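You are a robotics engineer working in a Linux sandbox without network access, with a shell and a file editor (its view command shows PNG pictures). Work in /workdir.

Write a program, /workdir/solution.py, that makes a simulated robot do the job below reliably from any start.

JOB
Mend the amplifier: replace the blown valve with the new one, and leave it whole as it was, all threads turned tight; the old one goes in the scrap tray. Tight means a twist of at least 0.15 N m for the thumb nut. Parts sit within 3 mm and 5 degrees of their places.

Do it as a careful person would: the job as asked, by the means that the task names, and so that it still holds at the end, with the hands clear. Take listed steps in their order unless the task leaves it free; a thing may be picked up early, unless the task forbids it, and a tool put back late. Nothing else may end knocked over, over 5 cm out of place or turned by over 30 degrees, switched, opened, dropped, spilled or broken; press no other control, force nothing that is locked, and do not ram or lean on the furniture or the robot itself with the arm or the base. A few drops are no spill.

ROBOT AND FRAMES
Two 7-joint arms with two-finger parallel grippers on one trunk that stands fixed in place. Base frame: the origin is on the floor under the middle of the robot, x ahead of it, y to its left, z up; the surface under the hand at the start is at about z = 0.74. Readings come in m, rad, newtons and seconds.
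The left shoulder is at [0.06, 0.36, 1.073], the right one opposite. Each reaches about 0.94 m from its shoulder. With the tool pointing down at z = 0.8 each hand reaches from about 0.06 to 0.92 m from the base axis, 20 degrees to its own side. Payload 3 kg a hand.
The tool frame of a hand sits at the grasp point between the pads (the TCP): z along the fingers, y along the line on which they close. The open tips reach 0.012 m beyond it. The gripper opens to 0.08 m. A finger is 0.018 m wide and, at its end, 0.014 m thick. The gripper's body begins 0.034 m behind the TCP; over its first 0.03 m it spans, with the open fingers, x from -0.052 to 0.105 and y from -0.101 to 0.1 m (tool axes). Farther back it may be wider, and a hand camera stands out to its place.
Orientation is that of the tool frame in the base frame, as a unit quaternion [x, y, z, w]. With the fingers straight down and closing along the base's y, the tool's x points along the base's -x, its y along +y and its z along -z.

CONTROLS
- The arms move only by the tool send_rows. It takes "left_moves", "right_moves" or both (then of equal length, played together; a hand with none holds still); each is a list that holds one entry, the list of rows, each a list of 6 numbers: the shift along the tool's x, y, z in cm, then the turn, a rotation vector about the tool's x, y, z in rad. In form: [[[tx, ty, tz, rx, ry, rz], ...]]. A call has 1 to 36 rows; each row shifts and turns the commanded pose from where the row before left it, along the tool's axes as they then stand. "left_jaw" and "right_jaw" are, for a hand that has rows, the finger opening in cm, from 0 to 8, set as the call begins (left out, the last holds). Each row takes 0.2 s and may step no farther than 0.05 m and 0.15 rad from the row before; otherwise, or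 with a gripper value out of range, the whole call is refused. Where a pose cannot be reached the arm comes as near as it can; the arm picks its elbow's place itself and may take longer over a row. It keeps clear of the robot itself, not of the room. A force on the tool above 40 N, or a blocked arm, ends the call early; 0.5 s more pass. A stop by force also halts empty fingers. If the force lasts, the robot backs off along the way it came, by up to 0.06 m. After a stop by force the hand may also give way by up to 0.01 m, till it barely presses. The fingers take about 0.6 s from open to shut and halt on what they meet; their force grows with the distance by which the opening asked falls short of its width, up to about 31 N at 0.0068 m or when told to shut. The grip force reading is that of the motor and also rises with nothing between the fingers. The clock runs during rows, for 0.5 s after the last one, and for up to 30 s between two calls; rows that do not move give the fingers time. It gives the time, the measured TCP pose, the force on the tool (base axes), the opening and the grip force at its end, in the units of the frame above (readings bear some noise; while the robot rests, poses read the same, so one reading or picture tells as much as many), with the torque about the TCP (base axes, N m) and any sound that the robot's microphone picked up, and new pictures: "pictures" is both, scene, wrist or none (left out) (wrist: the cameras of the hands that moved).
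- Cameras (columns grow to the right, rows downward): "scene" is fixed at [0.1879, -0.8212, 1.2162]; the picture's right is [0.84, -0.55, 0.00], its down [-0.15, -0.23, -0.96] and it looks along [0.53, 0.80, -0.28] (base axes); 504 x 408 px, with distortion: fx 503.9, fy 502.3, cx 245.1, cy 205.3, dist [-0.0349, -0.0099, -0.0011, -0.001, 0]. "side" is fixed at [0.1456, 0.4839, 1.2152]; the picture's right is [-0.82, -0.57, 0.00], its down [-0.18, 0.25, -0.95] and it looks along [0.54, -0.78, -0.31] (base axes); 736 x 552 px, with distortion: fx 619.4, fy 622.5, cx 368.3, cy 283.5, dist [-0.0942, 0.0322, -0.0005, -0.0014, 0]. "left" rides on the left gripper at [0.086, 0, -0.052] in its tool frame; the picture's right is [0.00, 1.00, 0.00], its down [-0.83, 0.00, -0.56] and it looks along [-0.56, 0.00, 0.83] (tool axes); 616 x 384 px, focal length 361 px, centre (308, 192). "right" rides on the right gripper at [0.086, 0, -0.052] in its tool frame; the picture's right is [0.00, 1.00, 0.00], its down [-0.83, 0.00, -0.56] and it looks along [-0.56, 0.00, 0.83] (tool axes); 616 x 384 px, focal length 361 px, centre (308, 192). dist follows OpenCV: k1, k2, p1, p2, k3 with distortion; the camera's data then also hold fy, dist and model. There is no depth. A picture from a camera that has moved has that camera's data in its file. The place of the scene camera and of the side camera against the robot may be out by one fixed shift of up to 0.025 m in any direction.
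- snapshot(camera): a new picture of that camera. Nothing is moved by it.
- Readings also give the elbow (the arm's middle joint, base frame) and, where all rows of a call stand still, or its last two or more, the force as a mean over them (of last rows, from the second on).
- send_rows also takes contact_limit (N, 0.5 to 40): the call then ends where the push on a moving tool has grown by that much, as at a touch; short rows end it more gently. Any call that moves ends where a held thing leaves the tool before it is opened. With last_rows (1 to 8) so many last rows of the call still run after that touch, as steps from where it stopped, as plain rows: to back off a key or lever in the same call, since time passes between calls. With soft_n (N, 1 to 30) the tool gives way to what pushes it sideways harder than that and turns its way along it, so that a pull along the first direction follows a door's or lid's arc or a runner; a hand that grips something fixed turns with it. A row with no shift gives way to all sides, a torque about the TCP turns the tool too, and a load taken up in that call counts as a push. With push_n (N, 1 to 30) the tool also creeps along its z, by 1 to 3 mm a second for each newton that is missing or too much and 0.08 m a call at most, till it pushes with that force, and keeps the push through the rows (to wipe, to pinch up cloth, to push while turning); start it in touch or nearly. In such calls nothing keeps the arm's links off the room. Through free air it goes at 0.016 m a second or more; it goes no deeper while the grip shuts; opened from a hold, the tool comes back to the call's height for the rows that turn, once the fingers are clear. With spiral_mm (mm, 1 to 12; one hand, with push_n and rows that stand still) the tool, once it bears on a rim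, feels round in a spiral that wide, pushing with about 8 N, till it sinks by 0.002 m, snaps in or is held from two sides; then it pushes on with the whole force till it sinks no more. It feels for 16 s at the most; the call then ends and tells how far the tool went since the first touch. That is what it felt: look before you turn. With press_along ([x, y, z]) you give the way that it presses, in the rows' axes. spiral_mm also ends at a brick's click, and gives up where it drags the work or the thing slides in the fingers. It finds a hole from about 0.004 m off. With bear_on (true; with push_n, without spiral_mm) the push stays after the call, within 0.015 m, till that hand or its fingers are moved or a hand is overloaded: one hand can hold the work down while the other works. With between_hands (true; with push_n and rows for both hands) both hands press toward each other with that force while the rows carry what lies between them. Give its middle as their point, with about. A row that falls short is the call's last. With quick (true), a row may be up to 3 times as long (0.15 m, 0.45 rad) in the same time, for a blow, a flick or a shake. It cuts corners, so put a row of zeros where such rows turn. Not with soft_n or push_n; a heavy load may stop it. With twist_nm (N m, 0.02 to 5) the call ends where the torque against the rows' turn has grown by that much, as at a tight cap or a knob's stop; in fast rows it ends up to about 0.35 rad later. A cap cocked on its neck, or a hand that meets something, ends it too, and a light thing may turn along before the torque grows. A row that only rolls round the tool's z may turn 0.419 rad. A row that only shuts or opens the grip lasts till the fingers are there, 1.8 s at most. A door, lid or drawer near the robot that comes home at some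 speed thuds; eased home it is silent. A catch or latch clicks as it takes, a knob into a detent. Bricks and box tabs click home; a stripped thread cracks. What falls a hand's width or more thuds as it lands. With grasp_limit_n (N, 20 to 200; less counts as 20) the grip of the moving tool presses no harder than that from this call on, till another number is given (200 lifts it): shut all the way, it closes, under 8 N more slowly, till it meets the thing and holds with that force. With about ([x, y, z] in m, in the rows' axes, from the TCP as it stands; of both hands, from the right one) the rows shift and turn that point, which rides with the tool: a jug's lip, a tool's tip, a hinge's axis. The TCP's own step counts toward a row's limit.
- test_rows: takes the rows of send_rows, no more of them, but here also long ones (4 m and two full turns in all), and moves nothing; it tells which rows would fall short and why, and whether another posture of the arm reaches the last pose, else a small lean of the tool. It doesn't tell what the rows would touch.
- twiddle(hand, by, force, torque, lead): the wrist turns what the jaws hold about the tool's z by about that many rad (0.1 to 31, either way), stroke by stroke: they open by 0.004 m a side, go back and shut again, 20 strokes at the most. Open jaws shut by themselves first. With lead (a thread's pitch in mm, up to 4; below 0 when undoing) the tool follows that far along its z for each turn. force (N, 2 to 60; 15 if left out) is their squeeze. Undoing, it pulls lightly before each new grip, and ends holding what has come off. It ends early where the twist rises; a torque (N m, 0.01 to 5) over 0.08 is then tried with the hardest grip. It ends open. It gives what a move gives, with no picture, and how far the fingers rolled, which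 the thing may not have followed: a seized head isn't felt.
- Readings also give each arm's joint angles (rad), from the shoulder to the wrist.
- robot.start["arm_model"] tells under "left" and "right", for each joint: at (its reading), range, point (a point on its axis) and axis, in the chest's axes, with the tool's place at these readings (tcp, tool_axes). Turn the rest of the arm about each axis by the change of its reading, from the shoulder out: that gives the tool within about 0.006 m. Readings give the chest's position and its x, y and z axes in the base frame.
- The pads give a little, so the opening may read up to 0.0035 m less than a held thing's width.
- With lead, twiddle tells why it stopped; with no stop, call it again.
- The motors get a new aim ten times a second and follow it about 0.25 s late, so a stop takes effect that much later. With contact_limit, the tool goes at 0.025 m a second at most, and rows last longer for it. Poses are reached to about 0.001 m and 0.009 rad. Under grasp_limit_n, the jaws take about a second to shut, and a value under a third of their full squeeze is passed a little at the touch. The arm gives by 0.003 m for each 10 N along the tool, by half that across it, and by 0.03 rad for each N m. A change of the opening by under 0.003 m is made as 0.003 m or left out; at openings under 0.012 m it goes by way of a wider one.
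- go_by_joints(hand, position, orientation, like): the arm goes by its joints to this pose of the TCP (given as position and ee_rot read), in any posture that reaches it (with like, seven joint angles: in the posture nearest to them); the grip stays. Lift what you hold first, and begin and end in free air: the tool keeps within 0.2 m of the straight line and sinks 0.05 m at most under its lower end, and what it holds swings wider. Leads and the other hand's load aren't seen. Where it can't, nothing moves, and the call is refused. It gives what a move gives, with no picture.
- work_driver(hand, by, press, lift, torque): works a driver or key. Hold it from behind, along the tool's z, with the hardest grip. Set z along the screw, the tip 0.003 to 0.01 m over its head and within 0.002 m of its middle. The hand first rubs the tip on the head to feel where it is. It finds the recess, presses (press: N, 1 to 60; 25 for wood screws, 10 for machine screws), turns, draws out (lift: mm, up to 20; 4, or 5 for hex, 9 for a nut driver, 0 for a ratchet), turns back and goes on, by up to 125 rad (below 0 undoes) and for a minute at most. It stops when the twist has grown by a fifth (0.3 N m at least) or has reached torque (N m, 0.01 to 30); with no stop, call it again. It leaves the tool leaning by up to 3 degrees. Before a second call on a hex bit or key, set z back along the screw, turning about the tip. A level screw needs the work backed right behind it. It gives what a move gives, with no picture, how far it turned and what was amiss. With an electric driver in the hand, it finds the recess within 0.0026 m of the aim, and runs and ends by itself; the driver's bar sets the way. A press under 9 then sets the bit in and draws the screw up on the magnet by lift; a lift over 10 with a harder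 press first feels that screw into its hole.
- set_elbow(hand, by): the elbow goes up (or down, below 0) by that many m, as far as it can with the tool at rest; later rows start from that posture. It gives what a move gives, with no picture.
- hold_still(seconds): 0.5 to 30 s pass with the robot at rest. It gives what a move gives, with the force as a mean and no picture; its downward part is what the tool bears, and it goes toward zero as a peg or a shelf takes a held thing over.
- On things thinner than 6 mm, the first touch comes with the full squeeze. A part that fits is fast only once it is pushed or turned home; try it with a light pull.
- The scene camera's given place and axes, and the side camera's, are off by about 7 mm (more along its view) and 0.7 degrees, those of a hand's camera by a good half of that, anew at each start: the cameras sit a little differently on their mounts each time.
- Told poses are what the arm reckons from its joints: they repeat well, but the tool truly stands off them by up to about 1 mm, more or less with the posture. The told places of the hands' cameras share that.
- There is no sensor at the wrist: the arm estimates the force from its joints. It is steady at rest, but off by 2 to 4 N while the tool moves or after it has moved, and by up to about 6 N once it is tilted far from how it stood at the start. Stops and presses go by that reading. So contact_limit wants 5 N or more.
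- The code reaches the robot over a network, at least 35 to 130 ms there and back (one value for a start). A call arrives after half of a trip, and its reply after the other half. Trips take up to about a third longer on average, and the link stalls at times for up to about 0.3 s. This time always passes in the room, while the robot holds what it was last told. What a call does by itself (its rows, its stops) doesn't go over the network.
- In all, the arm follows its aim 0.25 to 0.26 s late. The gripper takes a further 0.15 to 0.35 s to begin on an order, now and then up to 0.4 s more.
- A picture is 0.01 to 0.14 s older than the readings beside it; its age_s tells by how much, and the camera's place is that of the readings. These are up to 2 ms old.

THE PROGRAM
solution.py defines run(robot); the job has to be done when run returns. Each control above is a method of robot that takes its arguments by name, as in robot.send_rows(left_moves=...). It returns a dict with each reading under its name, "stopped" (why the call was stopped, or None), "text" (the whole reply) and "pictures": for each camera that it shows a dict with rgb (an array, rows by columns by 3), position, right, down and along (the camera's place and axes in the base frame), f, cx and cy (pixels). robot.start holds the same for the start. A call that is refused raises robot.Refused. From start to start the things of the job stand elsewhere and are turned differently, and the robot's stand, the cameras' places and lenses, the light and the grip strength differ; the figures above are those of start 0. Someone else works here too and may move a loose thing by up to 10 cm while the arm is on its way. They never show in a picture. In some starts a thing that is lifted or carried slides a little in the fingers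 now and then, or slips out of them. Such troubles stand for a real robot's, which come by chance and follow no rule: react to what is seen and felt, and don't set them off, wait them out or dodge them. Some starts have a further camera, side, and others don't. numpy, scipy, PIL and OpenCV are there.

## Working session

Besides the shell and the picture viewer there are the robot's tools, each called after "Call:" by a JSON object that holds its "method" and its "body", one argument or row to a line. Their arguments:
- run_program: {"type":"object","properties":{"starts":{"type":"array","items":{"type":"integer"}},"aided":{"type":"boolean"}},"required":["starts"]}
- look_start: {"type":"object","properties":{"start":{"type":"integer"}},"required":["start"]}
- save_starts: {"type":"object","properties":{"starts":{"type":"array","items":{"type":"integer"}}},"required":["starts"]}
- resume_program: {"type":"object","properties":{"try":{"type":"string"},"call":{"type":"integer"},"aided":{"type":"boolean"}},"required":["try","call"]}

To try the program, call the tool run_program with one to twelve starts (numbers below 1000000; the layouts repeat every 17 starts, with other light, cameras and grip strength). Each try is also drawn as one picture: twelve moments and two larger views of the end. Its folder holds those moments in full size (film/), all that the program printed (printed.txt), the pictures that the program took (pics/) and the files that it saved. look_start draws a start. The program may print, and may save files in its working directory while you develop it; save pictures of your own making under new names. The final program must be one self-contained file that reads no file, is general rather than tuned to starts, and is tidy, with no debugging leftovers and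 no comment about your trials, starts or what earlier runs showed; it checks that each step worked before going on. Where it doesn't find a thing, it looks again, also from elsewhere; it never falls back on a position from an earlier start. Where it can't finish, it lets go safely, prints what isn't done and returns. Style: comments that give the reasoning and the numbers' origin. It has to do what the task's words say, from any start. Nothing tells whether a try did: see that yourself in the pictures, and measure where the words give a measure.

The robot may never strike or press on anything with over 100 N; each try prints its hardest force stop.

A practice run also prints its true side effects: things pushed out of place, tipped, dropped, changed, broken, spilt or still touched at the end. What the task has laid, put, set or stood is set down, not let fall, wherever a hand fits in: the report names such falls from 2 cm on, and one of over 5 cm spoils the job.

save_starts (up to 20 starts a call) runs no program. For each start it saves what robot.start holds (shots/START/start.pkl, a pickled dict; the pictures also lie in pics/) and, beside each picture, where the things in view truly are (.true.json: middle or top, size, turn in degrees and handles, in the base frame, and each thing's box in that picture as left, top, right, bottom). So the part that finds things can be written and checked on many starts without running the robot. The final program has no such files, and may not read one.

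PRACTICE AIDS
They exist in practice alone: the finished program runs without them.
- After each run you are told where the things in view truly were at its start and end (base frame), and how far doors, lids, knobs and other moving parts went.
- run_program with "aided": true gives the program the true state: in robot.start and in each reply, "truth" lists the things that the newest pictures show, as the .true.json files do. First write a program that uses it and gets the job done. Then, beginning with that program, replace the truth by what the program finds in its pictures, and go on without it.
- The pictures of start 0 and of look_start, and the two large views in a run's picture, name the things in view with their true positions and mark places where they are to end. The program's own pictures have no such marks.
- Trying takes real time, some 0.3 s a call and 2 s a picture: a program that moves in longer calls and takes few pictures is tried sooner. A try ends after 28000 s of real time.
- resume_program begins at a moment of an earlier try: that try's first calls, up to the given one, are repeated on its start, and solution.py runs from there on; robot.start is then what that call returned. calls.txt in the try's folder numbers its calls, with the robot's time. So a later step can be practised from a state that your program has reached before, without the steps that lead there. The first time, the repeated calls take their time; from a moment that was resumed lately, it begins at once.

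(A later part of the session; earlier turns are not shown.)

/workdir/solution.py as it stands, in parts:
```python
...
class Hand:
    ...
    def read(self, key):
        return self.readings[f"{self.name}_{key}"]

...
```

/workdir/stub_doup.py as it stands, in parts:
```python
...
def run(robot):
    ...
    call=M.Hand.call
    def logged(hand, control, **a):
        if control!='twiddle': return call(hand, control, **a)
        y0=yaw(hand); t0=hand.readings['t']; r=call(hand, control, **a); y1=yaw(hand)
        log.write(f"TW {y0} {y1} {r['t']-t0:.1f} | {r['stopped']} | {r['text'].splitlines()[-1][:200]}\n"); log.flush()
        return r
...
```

Call:
{"method": "run_program", "body": {
  "starts": [0,2,3,4,7,9,12,13,14,16],
  "aided": true
}}

```text
start 0: the program crashed; ended at 104 s after 70 calls; force stops 0; side effects: none; picture: runs/071_start0/film.png
truly, at the start (base frame, m): valve retainer middle [0.706, -0.195, 0.884], turned -90.0 degrees; valve cage middle [0.706, -0.195, 0.864], turned -90.0 degrees; valve middle [0.706, -0.15, 0.837], turned -90.0 degrees; valve middle [0.554, -0.271, 0.794], turned -101.0 degrees; thumb nut middle [0.706, -0.195, 0.895], turned -90.0 degrees; thumb nut middle [0.706, -0.094, 0.922], turned -90.0 degrees; thumb nut middle [0.706, -0.296, 0.922], turned -90.0 degrees; blown valve middle [0.706, -0.24, 0.837], turned -90.0 degrees; scrap top [0.565, -0.108, 0.744], turned -78.0 degrees; valve holder middle [0.554, -0.271, 0.751], turned -101.0 degrees; diffuser block middle [0.591, -0.483, 0.781], turned -96.0 degrees; diffuser block middle [0.515, -0.485, 0.757], turned -90.0 degrees; scrap tray middle [0.565, -0.108, 0.757], turned -78.0 degrees; diffuser block middle [0.667, -0.483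, 0.781], turned -91.0 degrees; diffuser block middle [0.515, -0.56, 0.757], turned -84.0 degrees; diffuser block middle [0.588, -0.56, 0.769], turned -87.0 degrees
truly, at the end (base frame, m): valve retainer middle [0.706, -0.195, 0.884], turned -90.0 degrees; valve cage middle [0.706, -0.195, 0.864], turned -90.0 degrees; valve middle [0.706, -0.15, 0.837], turned -90.0 degrees; valve middle [0.554, -0.271, 0.794], turned -101.0 degrees; thumb nut middle [0.706, -0.195, 0.895], turned -90.0 degrees; thumb nut middle [0.706, -0.094, 0.922], turned -90.0 degrees; thumb nut middle [0.706, -0.296, 0.922], turned -90.0 degrees; blown valve middle [0.706, -0.24, 0.837], turned -90.0 degrees; scrap top [0.565, -0.108, 0.744], turned -78.0 degrees; scrap tray middle [0.565, -0.108, 0.757], turned -78.0 degrees; valve holder middle [0.554, -0.271, 0.751], turned -101.0 degrees; valve amplifier middle [0.743, -0.195, 0.832], turned -90.0 degrees; diffuser block middle [0.591, -0.483, 0.781], turned -96.0 degrees; diffuser block middle [0.515, -0.485, 0.757], turned -90.0 degrees; diffuser block middle [0.667, -0.483, 0.781], turned -91.0 degrees
Traceback (most recent call last):
  File "solution.py", line 24, in run
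    job.attempt(lambda: job.take(part, job.amp@part.seat))
    ~~~~~~~~~~~^^^^^^^^^^^^^^^^^^^^^^^^^^^^^^^^^^^^^^^^^^^
  File "/workdir/main.py", line 1883, in attempt
    return step()
  File "solution.py", line 24, in <lambda>
    job.attempt(lambda: job.take(part, job.amp@part.seat))
                        ~~~~~~~~^^^^^^^^^^^^^^^^^^^^^^^^^
  File "/workdir/main.py", line 1354, in take
    self.unscrew(hand, part)
    ~~~~~~~~~~~~^^^^^^^^^^^^
  File "/workdir/main.py", line 1654, in unscrew
    self.straddle(hand, part)
    ~~~~~~~~~~~~~^^^^^^^^^^^^
  File "/workdir/main.py", line 1608, in straddle
    hand.travel(grip.raised(0.045), jaw=part.jaw, exact=True)
    ~~~~~~~~~~~^^^^^^^^^^^^^^^^^^^^^^^^^^^^^^^^^^^^^^^^^^^^^^
  File "/workdir/main.py", line 733, in travel
    self.swing(goal.level(max(high, goal.p[2])))
    ~~~~~~~~~~^^^^^^^^^^^^^^^^^^^^^^^^^^^^^^^^^^
  File "/workdir/main.py", line 698, in swing
    self.call("go_by_joints", hand=self.name, position=goal.p.tolist(),
    ~~~~~~~~~^^^^^^^^^^^^^^^^^^^^^^^^^^^^^^^^^^^^^^^^^^^^^^^^^^^^^^^^^^
TypeError: run.<locals>.logged() got multiple values for argument 'hand'

start 2: the program crashed; ended at 158 s after 112 calls; force stops 0; side effects: none; picture: runs/071_start2/film.png
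truly, at the start (base frame, m): valve retainer middle [0.706, 0.055, 0.884], turned -90.0 degrees; valve cage middle [0.706, 0.055, 0.864], turned -90.0 degrees; valve middle [0.706, 0.1, 0.837], turned -90.0 degrees; valve middle [0.577, -0.085, 0.794], turned -67.0 degrees; thumb nut middle [0.706, 0.055, 0.895], turned -90.0 degrees; thumb nut middle [0.706, 0.156, 0.922], turned -90.0 degrees; thumb nut middle [0.706, -0.046, 0.922], turned -90.0 degrees; blown valve middle [0.706, 0.01, 0.837], turned -90.0 degrees; scrap top [0.563, 0.09, 0.744], turned -117.0 degrees; diffuser block middle [0.591, -0.233, 0.781], turned -96.0 degrees; diffuser block middle [0.667, -0.233, 0.781], turned -91.0 degrees; valve holder middle [0.577, -0.085, 0.751], turned -67.0 degrees; diffuser block middle [0.515, -0.235, 0.757], turned -90.0 degrees; diffuser block middle [0.743, -0.23, 0.793], turned -95.0 degrees; diffuser block middle [0.588, -0.31, 0.769], turned -87.0 degrees; diffuser block middle [0.515, -0.31, 0.757], turned -84.0 degrees
truly, at the end (base frame, m): valve retainer middle [0.706, 0.055, 0.884], turned -90.0 degrees; valve cage middle [0.706, 0.055, 0.864], turned -90.0 degrees; valve middle [0.706, 0.1, 0.837], turned -90.0 degrees; valve middle [0.577, -0.085, 0.794], turned -67.0 degrees; thumb nut middle [0.706, 0.055, 0.895], turned -90.0 degrees; thumb nut middle [0.706, 0.156, 0.922], turned -90.0 degrees; thumb nut middle [0.706, -0.046, 0.922], turned -90.0 degrees; blown valve middle [0.706, 0.01, 0.837], turned -90.0 degrees; scrap top [0.563, 0.09, 0.744], turned -117.0 degrees; scrap tray middle [0.563, 0.09, 0.757], turned -117.0 degrees; valve holder middle [0.577, -0.085, 0.751], turned -67.0 degrees; valve amplifier middle [0.743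, 0.055, 0.832], turned -90.0 degrees; diffuser block middle [0.591, -0.233, 0.781], turned -96.0 degrees; diffuser block middle [0.515, -0.235, 0.757], turned -90.0 degrees; diffuser block middle [0.667, -0.233, 0.781], turned -91.0 degrees
Traceback (most recent call last):
  File "solution.py", line 24, in run
    job.attempt(lambda: job.take(part, job.amp@part.seat))
    ~~~~~~~~~~~^^^^^^^^^^^^^^^^^^^^^^^^^^^^^^^^^^^^^^^^^^^
  File "/workdir/main.py", line 1883, in attempt
    return step()
  File "solution.py", line 24, in <lambda>
    job.attempt(lambda: job.take(part, job.amp@part.seat))
                        ~~~~~~~~^^^^^^^^^^^^^^^^^^^^^^^^^
  File "/workdir/main.py", line 1341, in take
    hand = self.hand_for(part, goal)
  File "/workdir/main.py", line 1337, in hand_for
    return self.use(hand)
           ~~~~~~~~^^^^^^
  File "/workdir/main.py", line 878, in use
    other.travel(other.rest)
    ~~~~~~~~~~~~^^^^^^^^^^^^
  File "/workdir/main.py", line 733, in travel
    self.swing(goal.level(max(high, goal.p[2])))
    ~~~~~~~~~~^^^^^^^^^^^^^^^^^^^^^^^^^^^^^^^^^^
  File "/workdir/main.py", line 698, in swing
    self.call("go_by_joints", hand=self.name, position=goal.p.tolist(),
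    ~~~~~~~~~^^^^^^^^^^^^^^^^^^^^^^^^^^^^^^^^^^^^^^^^^^^^^^^^^^^^^^^^^^
TypeError: run.<locals>.logged() got multiple values for argument 'hand'

start 3: the program crashed; ended at 99 s after 70 calls; force stops 0; side effects: none; picture: runs/071_start3/film.png
truly, at the start (base frame, m): valve retainer middle [0.756, -0.145, 0.884], turned -90.0 degrees; valve cage middle [0.756, -0.145, 0.864], turned -90.0 degrees; valve middle [0.756, -0.1, 0.837], turned -90.0 degrees; valve middle [0.611, -0.35, 0.794], turned -82.0 degrees; thumb nut middle [0.756, -0.145, 0.895], turned -90.0 degrees; thumb nut middle [0.756, -0.044, 0.922], turned -90.0 degrees; thumb nut middle [0.756, -0.246, 0.922], turned -90.0 degrees; blown valve middle [0.756, -0.19, 0.837], turned -90.0 degrees; scrap top [0.621, -0.216, 0.744], turned -20.0 degrees; red plug middle [0.654, 0.256, 0.746], turned 90.0 degrees; red plug middle [0.654, 0.294, 0.746], turned 90.0 degrees; diffuser block middle [0.641, -0.433, 0.781], turned -96.0 degrees; valve holder middle [0.611, -0.35, 0.751], turned -82.0 degrees; red patch lead middle [0.753, 0.275, 0.743]; diffuser block middle [0.565, -0.435, 0.757], turned -90.0 degrees; orange plug middle [0.654, 0.328, 0.746], turned 90.0 degrees
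truly, at the end (base frame, m): valve retainer middle [0.756, -0.145, 0.884], turned -90.0 degrees; valve cage middle [0.756, -0.145, 0.864], turned -90.0 degrees; valve middle [0.756, -0.1, 0.837], turned -90.0 degrees; valve middle [0.611, -0.35, 0.794], turned -82.0 degrees; thumb nut middle [0.756, -0.145, 0.895], turned -90.0 degrees; thumb nut middle [0.756, -0.044, 0.922], turned -90.0 degrees; thumb nut middle [0.756, -0.246, 0.922], turned -90.0 degrees; blown valve middle [0.756, -0.19, 0.837], turned -90.0 degrees; scrap top [0.621, -0.216, 0.744], turned -20.0 degrees; scrap tray middle [0.621, -0.216, 0.757], turned -20.0 degrees; valve amplifier middle [0.793, -0.145, 0.832], turned -90.0 degrees; valve holder middle [0.611, -0.35, 0.751], turned -82.0 degrees; diffuser block middle [0.641, -0.433, 0.781], turned -96.0 degrees; diffuser block middle [0.565, -0.435, 0.757], turned -90.0 degrees; diffuser block middle [0.717, -0.433, 0.781], turned -91.0 degrees
Traceback (most recent call last):
  File "solution.py", line 24, in run
    job.attempt(lambda: job.take(part, job.amp@part.seat))
    ~~~~~~~~~~~^^^^^^^^^^^^^^^^^^^^^^^^^^^^^^^^^^^^^^^^^^^
  File "/workdir/main.py", line 1883, in attempt
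    return step()
  File "solution.py", line 24, in <lambda>
    job.attempt(lambda: job.take(part, job.amp@part.seat))
                        ~~~~~~~~^^^^^^^^^^^^^^^^^^^^^^^^^
  File "/workdir/main.py", line 1354, in take
    self.unscrew(hand, part)
    ~~~~~~~~~~~~^^^^^^^^^^^^
  File "/workdir/main.py", line 1654, in unscrew
    self.straddle(hand, part)
    ~~~~~~~~~~~~~^^^^^^^^^^^^
  File "/workdir/main.py", line 1608, in straddle
    hand.travel(grip.raised(0.045), jaw=part.jaw, exact=True)
    ~~~~~~~~~~~^^^^^^^^^^^^^^^^^^^^^^^^^^^^^^^^^^^^^^^^^^^^^^
  File "/workdir/main.py", line 733, in travel
    self.swing(goal.level(max(high, goal.p[2])))
    ~~~~~~~~~~^^^^^^^^^^^^^^^^^^^^^^^^^^^^^^^^^^
  File "/workdir/main.py", line 698, in swing
    self.call("go_by_joints", hand=self.name, position=goal.p.tolist(),
    ~~~~~~~~~^^^^^^^^^^^^^^^^^^^^^^^^^^^^^^^^^^^^^^^^^^^^^^^^^^^^^^^^^^
TypeError: run.<locals>.logged() got multiple values for argument 'hand'

start 4: the program crashed; ended at 108 s after 70 calls; force stops 0; side effects: none; picture: runs/071_start4/film.png
truly, at the start (base frame, m): valve retainer middle [0.706, -0.195, 0.884], turned -90.0 degrees; valve cage middle [0.706, -0.195, 0.864], turned -90.0 degrees; valve middle [0.706, -0.15, 0.837], turned -90.0 degrees; valve middle [0.589, -0.272, 0.794], turned -118.0 degrees; thumb nut middle [0.706, -0.195, 0.895], turned -90.0 degrees; thumb nut middle [0.706, -0.094, 0.922], turned -90.0 degrees; thumb nut middle [0.706, -0.296, 0.922], turned -90.0 degrees; blown valve middle [0.706, -0.24, 0.837], turned -90.0 degrees; scrap top [0.57, -0.048, 0.744], turned -100.0 degrees; diffuser block middle [0.591, -0.483, 0.781], turned -96.0 degrees
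truly, at the end (base frame, m): valve retainer middle [0.706, -0.195, 0.884], turned -90.0 degrees; valve cage middle [0.706, -0.195, 0.864], turned -90.0 degrees; valve middle [0.706, -0.15, 0.837], turned -90.0 degrees; valve middle [0.589, -0.272, 0.794], turned -118.0 degrees; thumb nut middle [0.706, -0.195, 0.895], turned -90.0 degrees; thumb nut middle [0.706, -0.094, 0.922], turned -90.0 degrees; thumb nut middle [0.706, -0.296, 0.922], turned -90.0 degrees; blown valve middle [0.706, -0.24, 0.837], turned -90.0 degrees; scrap top [0.57, -0.048, 0.744], turned -100.0 degrees; scrap tray middle [0.57, -0.048, 0.757], turned -100.0 degrees; valve holder middle [0.589, -0.272, 0.751], turned -118.0 degrees; valve amplifier middle [0.743, -0.195, 0.832], turned -90.0 degrees; diffuser block middle [0.591, -0.483, 0.781], turned -96.0 degrees; diffuser block middle [0.515, -0.485, 0.757], turned -90.0 degrees; diffuser block middle [0.667, -0.483, 0.781], turned -91.0 degrees
Traceback (most recent call last):
  File "solution.py", line 24, in run
    job.attempt(lambda: job.take(part, job.amp@part.seat))
    ~~~~~~~~~~~^^^^^^^^^^^^^^^^^^^^^^^^^^^^^^^^^^^^^^^^^^^
  File "/workdir/main.py", line 1883, in attempt
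    return step()
  File "solution.py", line 24, in <lambda>
    job.attempt(lambda: job.take(part, job.amp@part.seat))
                        ~~~~~~~~^^^^^^^^^^^^^^^^^^^^^^^^^
  File "/workdir/main.py", line 1354, in take
    self.unscrew(hand, part)
    ~~~~~~~~~~~~^^^^^^^^^^^^
  File "/workdir/main.py", line 1654, in unscrew
    self.straddle(hand, part)
    ~~~~~~~~~~~~~^^^^^^^^^^^^
  File "/workdir/main.py", line 1608, in straddle
    hand.travel(grip.raised(0.045), jaw=part.jaw, exact=True)
    ~~~~~~~~~~~^^^^^^^^^^^^^^^^^^^^^^^^^^^^^^^^^^^^^^^^^^^^^^
  File "/workdir/main.py", line 733, in travel
    self.swing(goal.level(max(high, goal.p[2])))
    ~~~~~~~~~~^^^^^^^^^^^^^^^^^^^^^^^^^^^^^^^^^^
  File "/workdir/main.py", line 698, in swing
    self.call("go_by_joints", hand=self.name, position=goal.p.tolist(),
    ~~~~~~~~~^^^^^^^^^^^^^^^^^^^^^^^^^^^^^^^^^^^^^^^^^^^^^^^^^^^^^^^^^^
TypeError: run.<locals>.logged() got multiple values for argument 'hand'

start 7: the program crashed; ended at 158 s after 117 calls; force stops 0; side effects: none; picture: runs/071_start7/film.png
truly, at the start (base frame, m): valve retainer middle [0.656, -0.145, 0.884], turned -90.0 degrees; valve cage middle [0.656, -0.145, 0.864], turned -90.0 degrees; valve middle [0.656, -0.1, 0.837], turned -90.0 degrees; valve middle [0.511, -0.285, 0.794], turned -80.0 degrees; thumb nut middle [0.656, -0.145, 0.895], turned -90.0 degrees; thumb nut middle [0.656, -0.044, 0.922], turned -90.0 degrees; thumb nut middle [0.656, -0.246, 0.922], turned -90.0 degrees; blown valve middle [0.656, -0.19, 0.837], turned -90.0 degrees; scrap top [0.516, 0.008, 0.744], turned -97.0 degrees; diffuser block middle [0.541, -0.433, 0.781], turned -96.0 degrees; diffuser block middle [0.465, -0.435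, 0.757], turned -90.0 degrees; scrap tray middle [0.516, 0.008, 0.757], turned -97.0 degrees; red patch lead middle [0.653, 0.275, 0.743]; diffuser block middle [0.617, -0.433, 0.781], turned -91.0 degrees; valve holder middle [0.511, -0.285, 0.751], turned -80.0 degrees; valve amplifier middle [0.693, -0.145, 0.832], turned -90.0 degrees
truly, at the end (base frame, m): valve retainer middle [0.656, -0.145, 0.884], turned -90.0 degrees; valve cage middle [0.656, -0.145, 0.864], turned -90.0 degrees; valve middle [0.656, -0.1, 0.837], turned -90.0 degrees; valve middle [0.511, -0.285, 0.794], turned -80.0 degrees; thumb nut middle [0.656, -0.145, 0.895], turned -90.0 degrees; thumb nut middle [0.656, -0.044, 0.922], turned -90.0 degrees; thumb nut middle [0.656, -0.246, 0.922], turned -90.0 degrees; blown valve middle [0.656, -0.19, 0.837], turned -90.0 degrees; scrap top [0.516, 0.008, 0.744], turned -97.0 degrees; scrap tray middle [0.516, 0.008, 0.757], turned -97.0 degrees; valve holder middle [0.511, -0.285, 0.751], turned -80.0 degrees; valve amplifier middle [0.693, -0.145, 0.832], turned -90.0 degrees; diffuser block middle [0.541, -0.433, 0.781], turned -96.0 degrees; diffuser block middle [0.465, -0.435, 0.757], turned -90.0 degrees; diffuser block middle [0.465, -0.66, 0.757], turned -85.0 degrees; diffuser block middle [0.465, -0.51, 0.757], turned -84.0 degrees
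Traceback (most recent call last):
  File "solution.py", line 24, in run
    job.attempt(lambda: job.take(part, job.amp@part.seat))
    ~~~~~~~~~~~^^^^^^^^^^^^^^^^^^^^^^^^^^^^^^^^^^^^^^^^^^^
  File "/workdir/main.py", line 1883, in attempt
    return step()
  File "solution.py", line 24, in <lambda>
    job.attempt(lambda: job.take(part, job.amp@part.seat))
                        ~~~~~~~~^^^^^^^^^^^^^^^^^^^^^^^^^
  File "/workdir/main.py", line 1341, in take
    hand = self.hand_for(part, goal)
  File "/workdir/main.py", line 1337, in hand_for
    return self.use(hand)
           ~~~~~~~~^^^^^^
  File "/workdir/main.py", line 878, in use
    other.travel(other.rest)
    ~~~~~~~~~~~~^^^^^^^^^^^^
  File "/workdir/main.py", line 733, in travel
    self.swing(goal.level(max(high, goal.p[2])))
    ~~~~~~~~~~^^^^^^^^^^^^^^^^^^^^^^^^^^^^^^^^^^
  File "/workdir/main.py", line 698, in swing
    self.call("go_by_joints", hand=self.name, position=goal.p.tolist(),
    ~~~~~~~~~^^^^^^^^^^^^^^^^^^^^^^^^^^^^^^^^^^^^^^^^^^^^^^^^^^^^^^^^^^
TypeError: run.<locals>.logged() got multiple values for argument 'hand'

start 9: the program crashed; ended at 97 s after 70 calls; force stops 0; side effects: none; picture: runs/071_start9/film.png
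truly, at the start (base frame, m): valve retainer middle [0.756, -0.195, 0.884], turned -90.0 degrees; valve cage middle [0.756, -0.195, 0.864], turned -90.0 degrees; valve middle [0.756, -0.15, 0.837], turned -90.0 degrees; valve middle [0.633, -0.397, 0.794], turned -98.0 degrees; thumb nut middle [0.756, -0.195, 0.895], turned -90.0 degrees; thumb nut middle [0.756, -0.094, 0.922], turned -90.0 degrees; thumb nut middle [0.756, -0.296, 0.922], turned -90.0 degrees; blown valve middle [0.756, -0.24, 0.837], turned -90.0 degrees; scrap top [0.616, -0.069, 0.744], turned -91.0 degrees; diffuser block middle [0.565, -0.485, 0.757], turned -90.0 degrees; diffuser block middle [0.641, -0.483, 0.781], turned -96.0 degrees; valve holder middle [0.633, -0.397, 0.751], turned -98.0 degrees; red plug middle [0.654, 0.206, 0.746], turned 90.0 degrees; red plug middle [0.654, 0.244, 0.746], turned 90.0 degrees; orange plug middle [0.654, 0.278, 0.746], turned 90.0 degrees; diffuser block middle [0.565, -0.56, 0.757], turned -84.0 degrees
truly, at the end (base frame, m): valve retainer middle [0.756, -0.195, 0.884], turned -90.0 degrees; valve cage middle [0.756, -0.195, 0.864], turned -90.0 degrees; valve middle [0.756, -0.15, 0.837], turned -90.0 degrees; valve middle [0.633, -0.397, 0.794], turned -98.0 degrees; thumb nut middle [0.756, -0.195, 0.895], turned -90.0 degrees; thumb nut middle [0.756, -0.094, 0.922], turned -90.0 degrees; thumb nut middle [0.756, -0.296, 0.922], turned -90.0 degrees; blown valve middle [0.756, -0.24, 0.837], turned -90.0 degrees; scrap top [0.616, -0.069, 0.744], turned -91.0 degrees; scrap tray middle [0.616, -0.069, 0.757], turned -91.0 degrees; valve amplifier middle [0.793, -0.195, 0.832], turned -90.0 degrees; valve holder middle [0.633, -0.397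, 0.751], turned -98.0 degrees; diffuser block middle [0.641, -0.483, 0.781], turned -96.0 degrees; diffuser block middle [0.565, -0.485, 0.757], turned -90.0 degrees; diffuser block middle [0.717, -0.483, 0.781], turned -91.0 degrees
Traceback (most recent call last):
  File "solution.py", line 24, in run
    job.attempt(lambda: job.take(part, job.amp@part.seat))
    ~~~~~~~~~~~^^^^^^^^^^^^^^^^^^^^^^^^^^^^^^^^^^^^^^^^^^^
  File "/workdir/main.py", line 1883, in attempt
    return step()
  File "solution.py", line 24, in <lambda>
    job.attempt(lambda: job.take(part, job.amp@part.seat))
                        ~~~~~~~~^^^^^^^^^^^^^^^^^^^^^^^^^
  File "/workdir/main.py", line 1354, in take
    self.unscrew(hand, part)
    ~~~~~~~~~~~~^^^^^^^^^^^^
  File "/workdir/main.py", line 1654, in unscrew
    self.straddle(hand, part)
    ~~~~~~~~~~~~~^^^^^^^^^^^^
  File "/workdir/main.py", line 1608, in straddle
    hand.travel(grip.raised(0.045), jaw=part.jaw, exact=True)
    ~~~~~~~~~~~^^^^^^^^^^^^^^^^^^^^^^^^^^^^^^^^^^^^^^^^^^^^^^
  File "/workdir/main.py", line 733, in travel
    self.swing(goal.level(max(high, goal.p[2])))
    ~~~~~~~~~~^^^^^^^^^^^^^^^^^^^^^^^^^^^^^^^^^^
  File "/workdir/main.py", line 698, in swing
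    self.call("go_by_joints", hand=self.name, position=goal.p.tolist(),
    ~~~~~~~~~^^^^^^^^^^^^^^^^^^^^^^^^^^^^^^^^^^^^^^^^^^^^^^^^^^^^^^^^^^
TypeError: run.<locals>.logged() got multiple values for argument 'hand'

start 12: the program crashed; ended at 177 s after 126 calls; force stops 0; side effects: none; picture: runs/071_start12/film.png
truly, at the start (base frame, m): valve retainer middle [0.656, 0.005, 0.884], turned -90.0 degrees; valve cage middle [0.656, 0.005, 0.864], turned -90.0 degrees; valve middle [0.656, 0.05, 0.837], turned -90.0 degrees; valve middle [0.478, -0.138, 0.794], turned -81.0 degrees; thumb nut middle [0.656, 0.005, 0.895], turned -90.0 degrees; thumb nut middle [0.656, 0.106, 0.922], turned -90.0 degrees; thumb nut middle [0.656, -0.096, 0.922], turned -90.0 degrees; blown valve middle [0.656, -0.04, 0.837], turned -90.0 degrees; scrap top [0.517, 0.069, 0.744], turned -112.0 degrees; diffuser block middle [0.617, -0.283, 0.781], turned -91.0 degrees; diffuser block middle [0.541, -0.283, 0.781], turned -96.0 degrees; diffuser block middle [0.693, -0.28, 0.793], turned -95.0 degrees; diffuser block middle [0.769, -0.28, 0.793], turned -92.0 degrees; diffuser block middle [0.538, -0.36, 0.769], turned -87.0 degrees; diffuser block middle [0.465, -0.285, 0.757], turned -90.0 degrees; valve holder middle [0.478, -0.138, 0.751], turned -81.0 degrees
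truly, at the end (base frame, m): valve retainer middle [0.656, 0.005, 0.884], turned -90.0 degrees; valve cage middle [0.656, 0.005, 0.864], turned -90.0 degrees; valve middle [0.656, 0.05, 0.837], turned -90.0 degrees; valve middle [0.478, -0.138, 0.794], turned -81.0 degrees; thumb nut middle [0.656, 0.005, 0.895], turned -90.0 degrees; thumb nut middle [0.656, 0.106, 0.922], turned -90.0 degrees; thumb nut middle [0.656, -0.096, 0.922], turned -90.0 degrees; blown valve middle [0.656, -0.04, 0.837], turned -90.0 degrees; scrap top [0.517, 0.069, 0.744], turned -112.0 degrees; scrap tray middle [0.517, 0.069, 0.757], turned -112.0 degrees; valve holder middle [0.478, -0.138, 0.751], turned -81.0 degrees; valve amplifier middle [0.693, 0.005, 0.832], turned -90.0 degrees; diffuser block middle [0.541, -0.283, 0.781], turned -96.0 degrees; diffuser block middle [0.465, -0.285, 0.757], turned -90.0 degrees; diffuser block middle [0.465, -0.51, 0.757], turned -85.0 degrees; diffuser block middle [0.617, -0.283, 0.781], turned -91.0 degrees
Traceback (most recent call last):
  File "solution.py", line 24, in run
    job.attempt(lambda: job.take(part, job.amp@part.seat))
    ~~~~~~~~~~~^^^^^^^^^^^^^^^^^^^^^^^^^^^^^^^^^^^^^^^^^^^
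  File "/workdir/main.py", line 1883, in attempt
    return step()
  File "solution.py", line 24, in <lambda>
    job.attempt(lambda: job.take(part, job.amp@part.seat))
                        ~~~~~~~~^^^^^^^^^^^^^^^^^^^^^^^^^
  File "/workdir/main.py", line 1341, in take
    hand = self.hand_for(part, goal)
  File "/workdir/main.py", line 1337, in hand_for
    return self.use(hand)
           ~~~~~~~~^^^^^^
  File "/workdir/main.py", line 878, in use
    other.travel(other.rest)
    ~~~~~~~~~~~~^^^^^^^^^^^^
  File "/workdir/main.py", line 733, in travel
    self.swing(goal.level(max(high, goal.p[2])))
    ~~~~~~~~~~^^^^^^^^^^^^^^^^^^^^^^^^^^^^^^^^^^
  File "/workdir/main.py", line 698, in swing
    self.call("go_by_joints", hand=self.name, position=goal.p.tolist(),
    ~~~~~~~~~^^^^^^^^^^^^^^^^^^^^^^^^^^^^^^^^^^^^^^^^^^^^^^^^^^^^^^^^^^
TypeError: run.<locals>.logged() got multiple values for argument 'hand'

start 13: the program crashed; ended at 156 s after 112 calls; force stops 0; side effects: none; picture: runs/071_start13/film.png
truly, at the start (base frame, m): valve retainer middle [0.706, 0.055, 0.884], turned -90.0 degrees; valve cage middle [0.706, 0.055, 0.864], turned -90.0 degrees; valve middle [0.706, 0.1, 0.837], turned -90.0 degrees; valve middle [0.659, -0.148, 0.794], turned -98.0 degrees; thumb nut middle [0.706, 0.055, 0.895], turned -90.0 degrees; thumb nut middle [0.706, 0.156, 0.922], turned -90.0 degrees; thumb nut middle [0.706, -0.046, 0.922], turned -90.0 degrees; blown valve middle [0.706, 0.01, 0.837], turned -90.0 degrees; scrap top [0.557, 0.006, 0.744], turned 140.0 degrees; diffuser block middle [0.591, -0.233, 0.781], turned -96.0 degrees; diffuser block middle [0.667, -0.233, 0.781], turned -91.0 degrees; diffuser block middle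 [0.743, -0.23, 0.793], turned -95.0 degrees; diffuser block middle [0.588, -0.31, 0.769], turned -87.0 degrees; diffuser block middle [0.515, -0.235, 0.757], turned -90.0 degrees; diffuser block middle [0.515, -0.31, 0.757], turned -84.0 degrees; valve holder middle [0.659, -0.148, 0.751], turned -98.0 degrees
truly, at the end (base frame, m): valve retainer middle [0.706, 0.055, 0.884], turned -90.0 degrees; valve cage middle [0.706, 0.055, 0.864], turned -90.0 degrees; valve middle [0.706, 0.1, 0.837], turned -90.0 degrees; valve middle [0.659, -0.148, 0.794], turned -98.0 degrees; thumb nut middle [0.706, 0.055, 0.895], turned -90.0 degrees; thumb nut middle [0.706, 0.156, 0.922], turned -90.0 degrees; thumb nut middle [0.706, -0.046, 0.922], turned -90.0 degrees; blown valve middle [0.706, 0.01, 0.837], turned -90.0 degrees; scrap top [0.557, 0.006, 0.744], turned 140.0 degrees; scrap tray middle [0.557, 0.006, 0.757], turned 140.0 degrees; valve amplifier middle [0.743, 0.055, 0.832], turned -90.0 degrees; valve holder middle [0.659, -0.148, 0.751], turned -98.0 degrees; diffuser block middle [0.591, -0.233, 0.781], turned -96.0 degrees; diffuser block middle [0.515, -0.235, 0.757], turned -90.0 degrees; diffuser block middle [0.667, -0.233, 0.781], turned -91.0 degrees
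Traceback (most recent call last):
  File "solution.py", line 24, in run
    job.attempt(lambda: job.take(part, job.amp@part.seat))
    ~~~~~~~~~~~^^^^^^^^^^^^^^^^^^^^^^^^^^^^^^^^^^^^^^^^^^^
  File "/workdir/main.py", line 1883, in attempt
    return step()
  File "solution.py", line 24, in <lambda>
    job.attempt(lambda: job.take(part, job.amp@part.seat))
                        ~~~~~~~~^^^^^^^^^^^^^^^^^^^^^^^^^
  File "/workdir/main.py", line 1341, in take
    hand = self.hand_for(part, goal)
  File "/workdir/main.py", line 1337, in hand_for
    return self.use(hand)
           ~~~~~~~~^^^^^^
  File "/workdir/main.py", line 878, in use
    other.travel(other.rest)
    ~~~~~~~~~~~~^^^^^^^^^^^^
  File "/workdir/main.py", line 733, in travel
    self.swing(goal.level(max(high, goal.p[2])))
    ~~~~~~~~~~^^^^^^^^^^^^^^^^^^^^^^^^^^^^^^^^^^
  File "/workdir/main.py", line 698, in swing
    self.call("go_by_joints", hand=self.name, position=goal.p.tolist(),
    ~~~~~~~~~^^^^^^^^^^^^^^^^^^^^^^^^^^^^^^^^^^^^^^^^^^^^^^^^^^^^^^^^^^
TypeError: run.<locals>.logged() got multiple values for argument 'hand'

start 14: the program crashed; ended at 148 s after 110 calls; force stops 0; side effects: none; picture: runs/071_start14/film.png
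truly, at the start (base frame, m): valve retainer middle [0.656, -0.095, 0.884], turned -90.0 degrees; valve cage middle [0.656, -0.095, 0.864], turned -90.0 degrees; valve middle [0.656, -0.05, 0.837], turned -90.0 degrees; valve middle [0.651, -0.294, 0.794], turned -52.0 degrees; thumb nut middle [0.656, -0.095, 0.895], turned -90.0 degrees; thumb nut middle [0.656, 0.006, 0.922], turned -90.0 degrees; thumb nut middle [0.656, -0.196, 0.922], turned -90.0 degrees; blown valve middle [0.656, -0.14, 0.837], turned -90.0 degrees; scrap top [0.507, 0.02, 0.744], turned -76.0 degrees; diffuser block middle [0.541, -0.383, 0.781], turned -96.0 degrees; diffuser block middle [0.465, -0.385, 0.757], turned -90.0 degrees; diffuser block middle [0.617, -0.383, 0.781], turned -91.0 degrees; diffuser block middle [0.538, -0.46, 0.769], turned -87.0 degrees; diffuser block middle [0.465, -0.46, 0.757], turned -84.0 degrees; diffuser block middle [0.693, -0.38, 0.793], turned -95.0 degrees; valve holder middle [0.651, -0.294, 0.751], turned -52.0 degrees
truly, at the end (base frame, m): valve retainer middle [0.656, -0.095, 0.884], turned -90.0 degrees; valve cage middle [0.656, -0.095, 0.864], turned -90.0 degrees; valve middle [0.656, -0.05, 0.837], turned -90.0 degrees; valve middle [0.651, -0.294, 0.794], turned -52.0 degrees; thumb nut middle [0.656, -0.095, 0.895], turned -90.0 degrees; thumb nut middle [0.656, 0.006, 0.922], turned -90.0 degrees; thumb nut middle [0.656, -0.196, 0.922], turned -90.0 degrees; blown valve middle [0.656, -0.14, 0.837], turned -90.0 degrees; scrap top [0.507, 0.02, 0.744], turned -76.0 degrees; scrap tray middle [0.507, 0.02, 0.757], turned -76.0 degrees; valve amplifier middle [0.693, -0.095, 0.832], turned -90.0 degrees; valve holder middle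 [0.651, -0.294, 0.751], turned -52.0 degrees; diffuser block middle [0.541, -0.383, 0.781], turned -96.0 degrees; diffuser block middle [0.465, -0.385, 0.757], turned -90.0 degrees; diffuser block middle [0.465, -0.61, 0.757], turned -85.0 degrees; diffuser block middle [0.617, -0.383, 0.781], turned -91.0 degrees
Traceback (most recent call last):
  File "solution.py", line 24, in run
    job.attempt(lambda: job.take(part, job.amp@part.seat))
    ~~~~~~~~~~~^^^^^^^^^^^^^^^^^^^^^^^^^^^^^^^^^^^^^^^^^^^
  File "/workdir/main.py", line 1883, in attempt
    return step()
  File "solution.py", line 24, in <lambda>
    job.attempt(lambda: job.take(part, job.amp@part.seat))
                        ~~~~~~~~^^^^^^^^^^^^^^^^^^^^^^^^^
  File "/workdir/main.py", line 1341, in take
    hand = self.hand_for(part, goal)
  File "/workdir/main.py", line 1337, in hand_for
    return self.use(hand)
           ~~~~~~~~^^^^^^
  File "/workdir/main.py", line 878, in use
    other.travel(other.rest)
    ~~~~~~~~~~~~^^^^^^^^^^^^
  File "/workdir/main.py", line 733, in travel
    self.swing(goal.level(max(high, goal.p[2])))
    ~~~~~~~~~~^^^^^^^^^^^^^^^^^^^^^^^^^^^^^^^^^^
  File "/workdir/main.py", line 698, in swing
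    self.call("go_by_joints", hand=self.name, position=goal.p.tolist(),
    ~~~~~~~~~^^^^^^^^^^^^^^^^^^^^^^^^^^^^^^^^^^^^^^^^^^^^^^^^^^^^^^^^^^
TypeError: run.<locals>.logged() got multiple values for argument 'hand'

start 16: the program crashed; ended at 108 s after 70 calls; force stops 0; side effects: none; picture: runs/071_start16/film.png
truly, at the start (base frame, m): valve retainer middle [0.656, -0.245, 0.884], turned -90.0 degrees; valve cage middle [0.656, -0.245, 0.864], turned -90.0 degrees; valve middle [0.656, -0.2, 0.837], turned -90.0 degrees; valve middle [0.516, -0.438, 0.794], turned -63.0 degrees; thumb nut middle [0.656, -0.245, 0.895], turned -90.0 degrees; thumb nut middle [0.656, -0.144, 0.922], turned -90.0 degrees; thumb nut middle [0.656, -0.346, 0.922], turned -90.0 degrees; blown valve middle [0.656, -0.29, 0.837], turned -90.0 degrees; scrap top [0.511, -0.099, 0.744], turned -84.0 degrees; diffuser block middle [0.541, -0.533, 0.781], turned -96.0 degrees; diffuser block middle [0.465, -0.535, 0.757], turned -90.0 degrees; valve holder middle [0.516, -0.438, 0.751], turned -63.0 degrees; scrap tray middle [0.511, -0.099, 0.757], turned -84.0 degrees
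truly, at the end (base frame, m): valve retainer middle [0.656, -0.245, 0.884], turned -90.0 degrees; valve cage middle [0.656, -0.245, 0.864], turned -90.0 degrees; valve middle [0.656, -0.2, 0.837], turned -90.0 degrees; valve middle [0.516, -0.438, 0.794], turned -63.0 degrees; thumb nut middle [0.656, -0.245, 0.895], turned -90.0 degrees; thumb nut middle [0.656, -0.144, 0.922], turned -90.0 degrees; thumb nut middle [0.656, -0.346, 0.922], turned -90.0 degrees; blown valve middle [0.656, -0.29, 0.837], turned -90.0 degrees; scrap top [0.511, -0.099, 0.744], turned -84.0 degrees; scrap tray middle [0.511, -0.099, 0.757], turned -84.0 degrees; valve amplifier middle [0.693, -0.245, 0.832], turned -90.0 degrees; valve holder middle [0.516, -0.438, 0.751], turned -63.0 degrees; diffuser block middle [0.541, -0.533, 0.781], turned -96.0 degrees; diffuser block middle [0.465, -0.535, 0.757], turned -90.0 degrees; diffuser block middle [0.617, -0.533, 0.781], turned -91.0 degrees
Traceback (most recent call last):
  File "solution.py", line 24, in run
    job.attempt(lambda: job.take(part, job.amp@part.seat))
    ~~~~~~~~~~~^^^^^^^^^^^^^^^^^^^^^^^^^^^^^^^^^^^^^^^^^^^
  File "/workdir/main.py", line 1883, in attempt
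    return step()
  File "solution.py", line 24, in <lambda>
    job.attempt(lambda: job.take(part, job.amp@part.seat))
                        ~~~~~~~~^^^^^^^^^^^^^^^^^^^^^^^^^
  File "/workdir/main.py", line 1354, in take
    self.unscrew(hand, part)
    ~~~~~~~~~~~~^^^^^^^^^^^^
  File "/workdir/main.py", line 1654, in unscrew
    self.straddle(hand, part)
    ~~~~~~~~~~~~~^^^^^^^^^^^^
  File "/workdir/main.py", line 1608, in straddle
    hand.travel(grip.raised(0.045), jaw=part.jaw, exact=True)
    ~~~~~~~~~~~^^^^^^^^^^^^^^^^^^^^^^^^^^^^^^^^^^^^^^^^^^^^^^
  File "/workdir/main.py", line 733, in travel
    self.swing(goal.level(max(high, goal.p[2])))
    ~~~~~~~~~~^^^^^^^^^^^^^^^^^^^^^^^^^^^^^^^^^^
  File "/workdir/main.py", line 698, in swing
    self.call("go_by_joints", hand=self.name, position=goal.p.tolist(),
    ~~~~~~~~~^^^^^^^^^^^^^^^^^^^^^^^^^^^^^^^^^^^^^^^^^^^^^^^^^^^^^^^^^^
TypeError: run.<locals>.logged() got multiple values for argument 'hand'
```

```bash
cd /workdir; cp main_062.py solution.py; head -2 runs/071_start0/log.txt; for d in runs/071_*; do echo $d; cut -c1-130 $d/log.txt; done
```

```text
runs/071_start0
runs/071_start12
runs/071_start13
runs/071_start14
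runs/071_start16
runs/071_start2
runs/071_start3
runs/071_start4
runs/071_start7
runs/071_start9
```

```bash
cd /workdir; sed -i 's/def logged(hand, control, \*\*a)/def logged(hand, control, \/, **a)/' stub_doup.py; grep -n "def logged" stub_doup.py; python -c "import ast;ast.parse(open('stub_doup.py').read())"; cp stub_doup.py solution.py
```

```text
15:    def logged(hand, control, /, **a):
```

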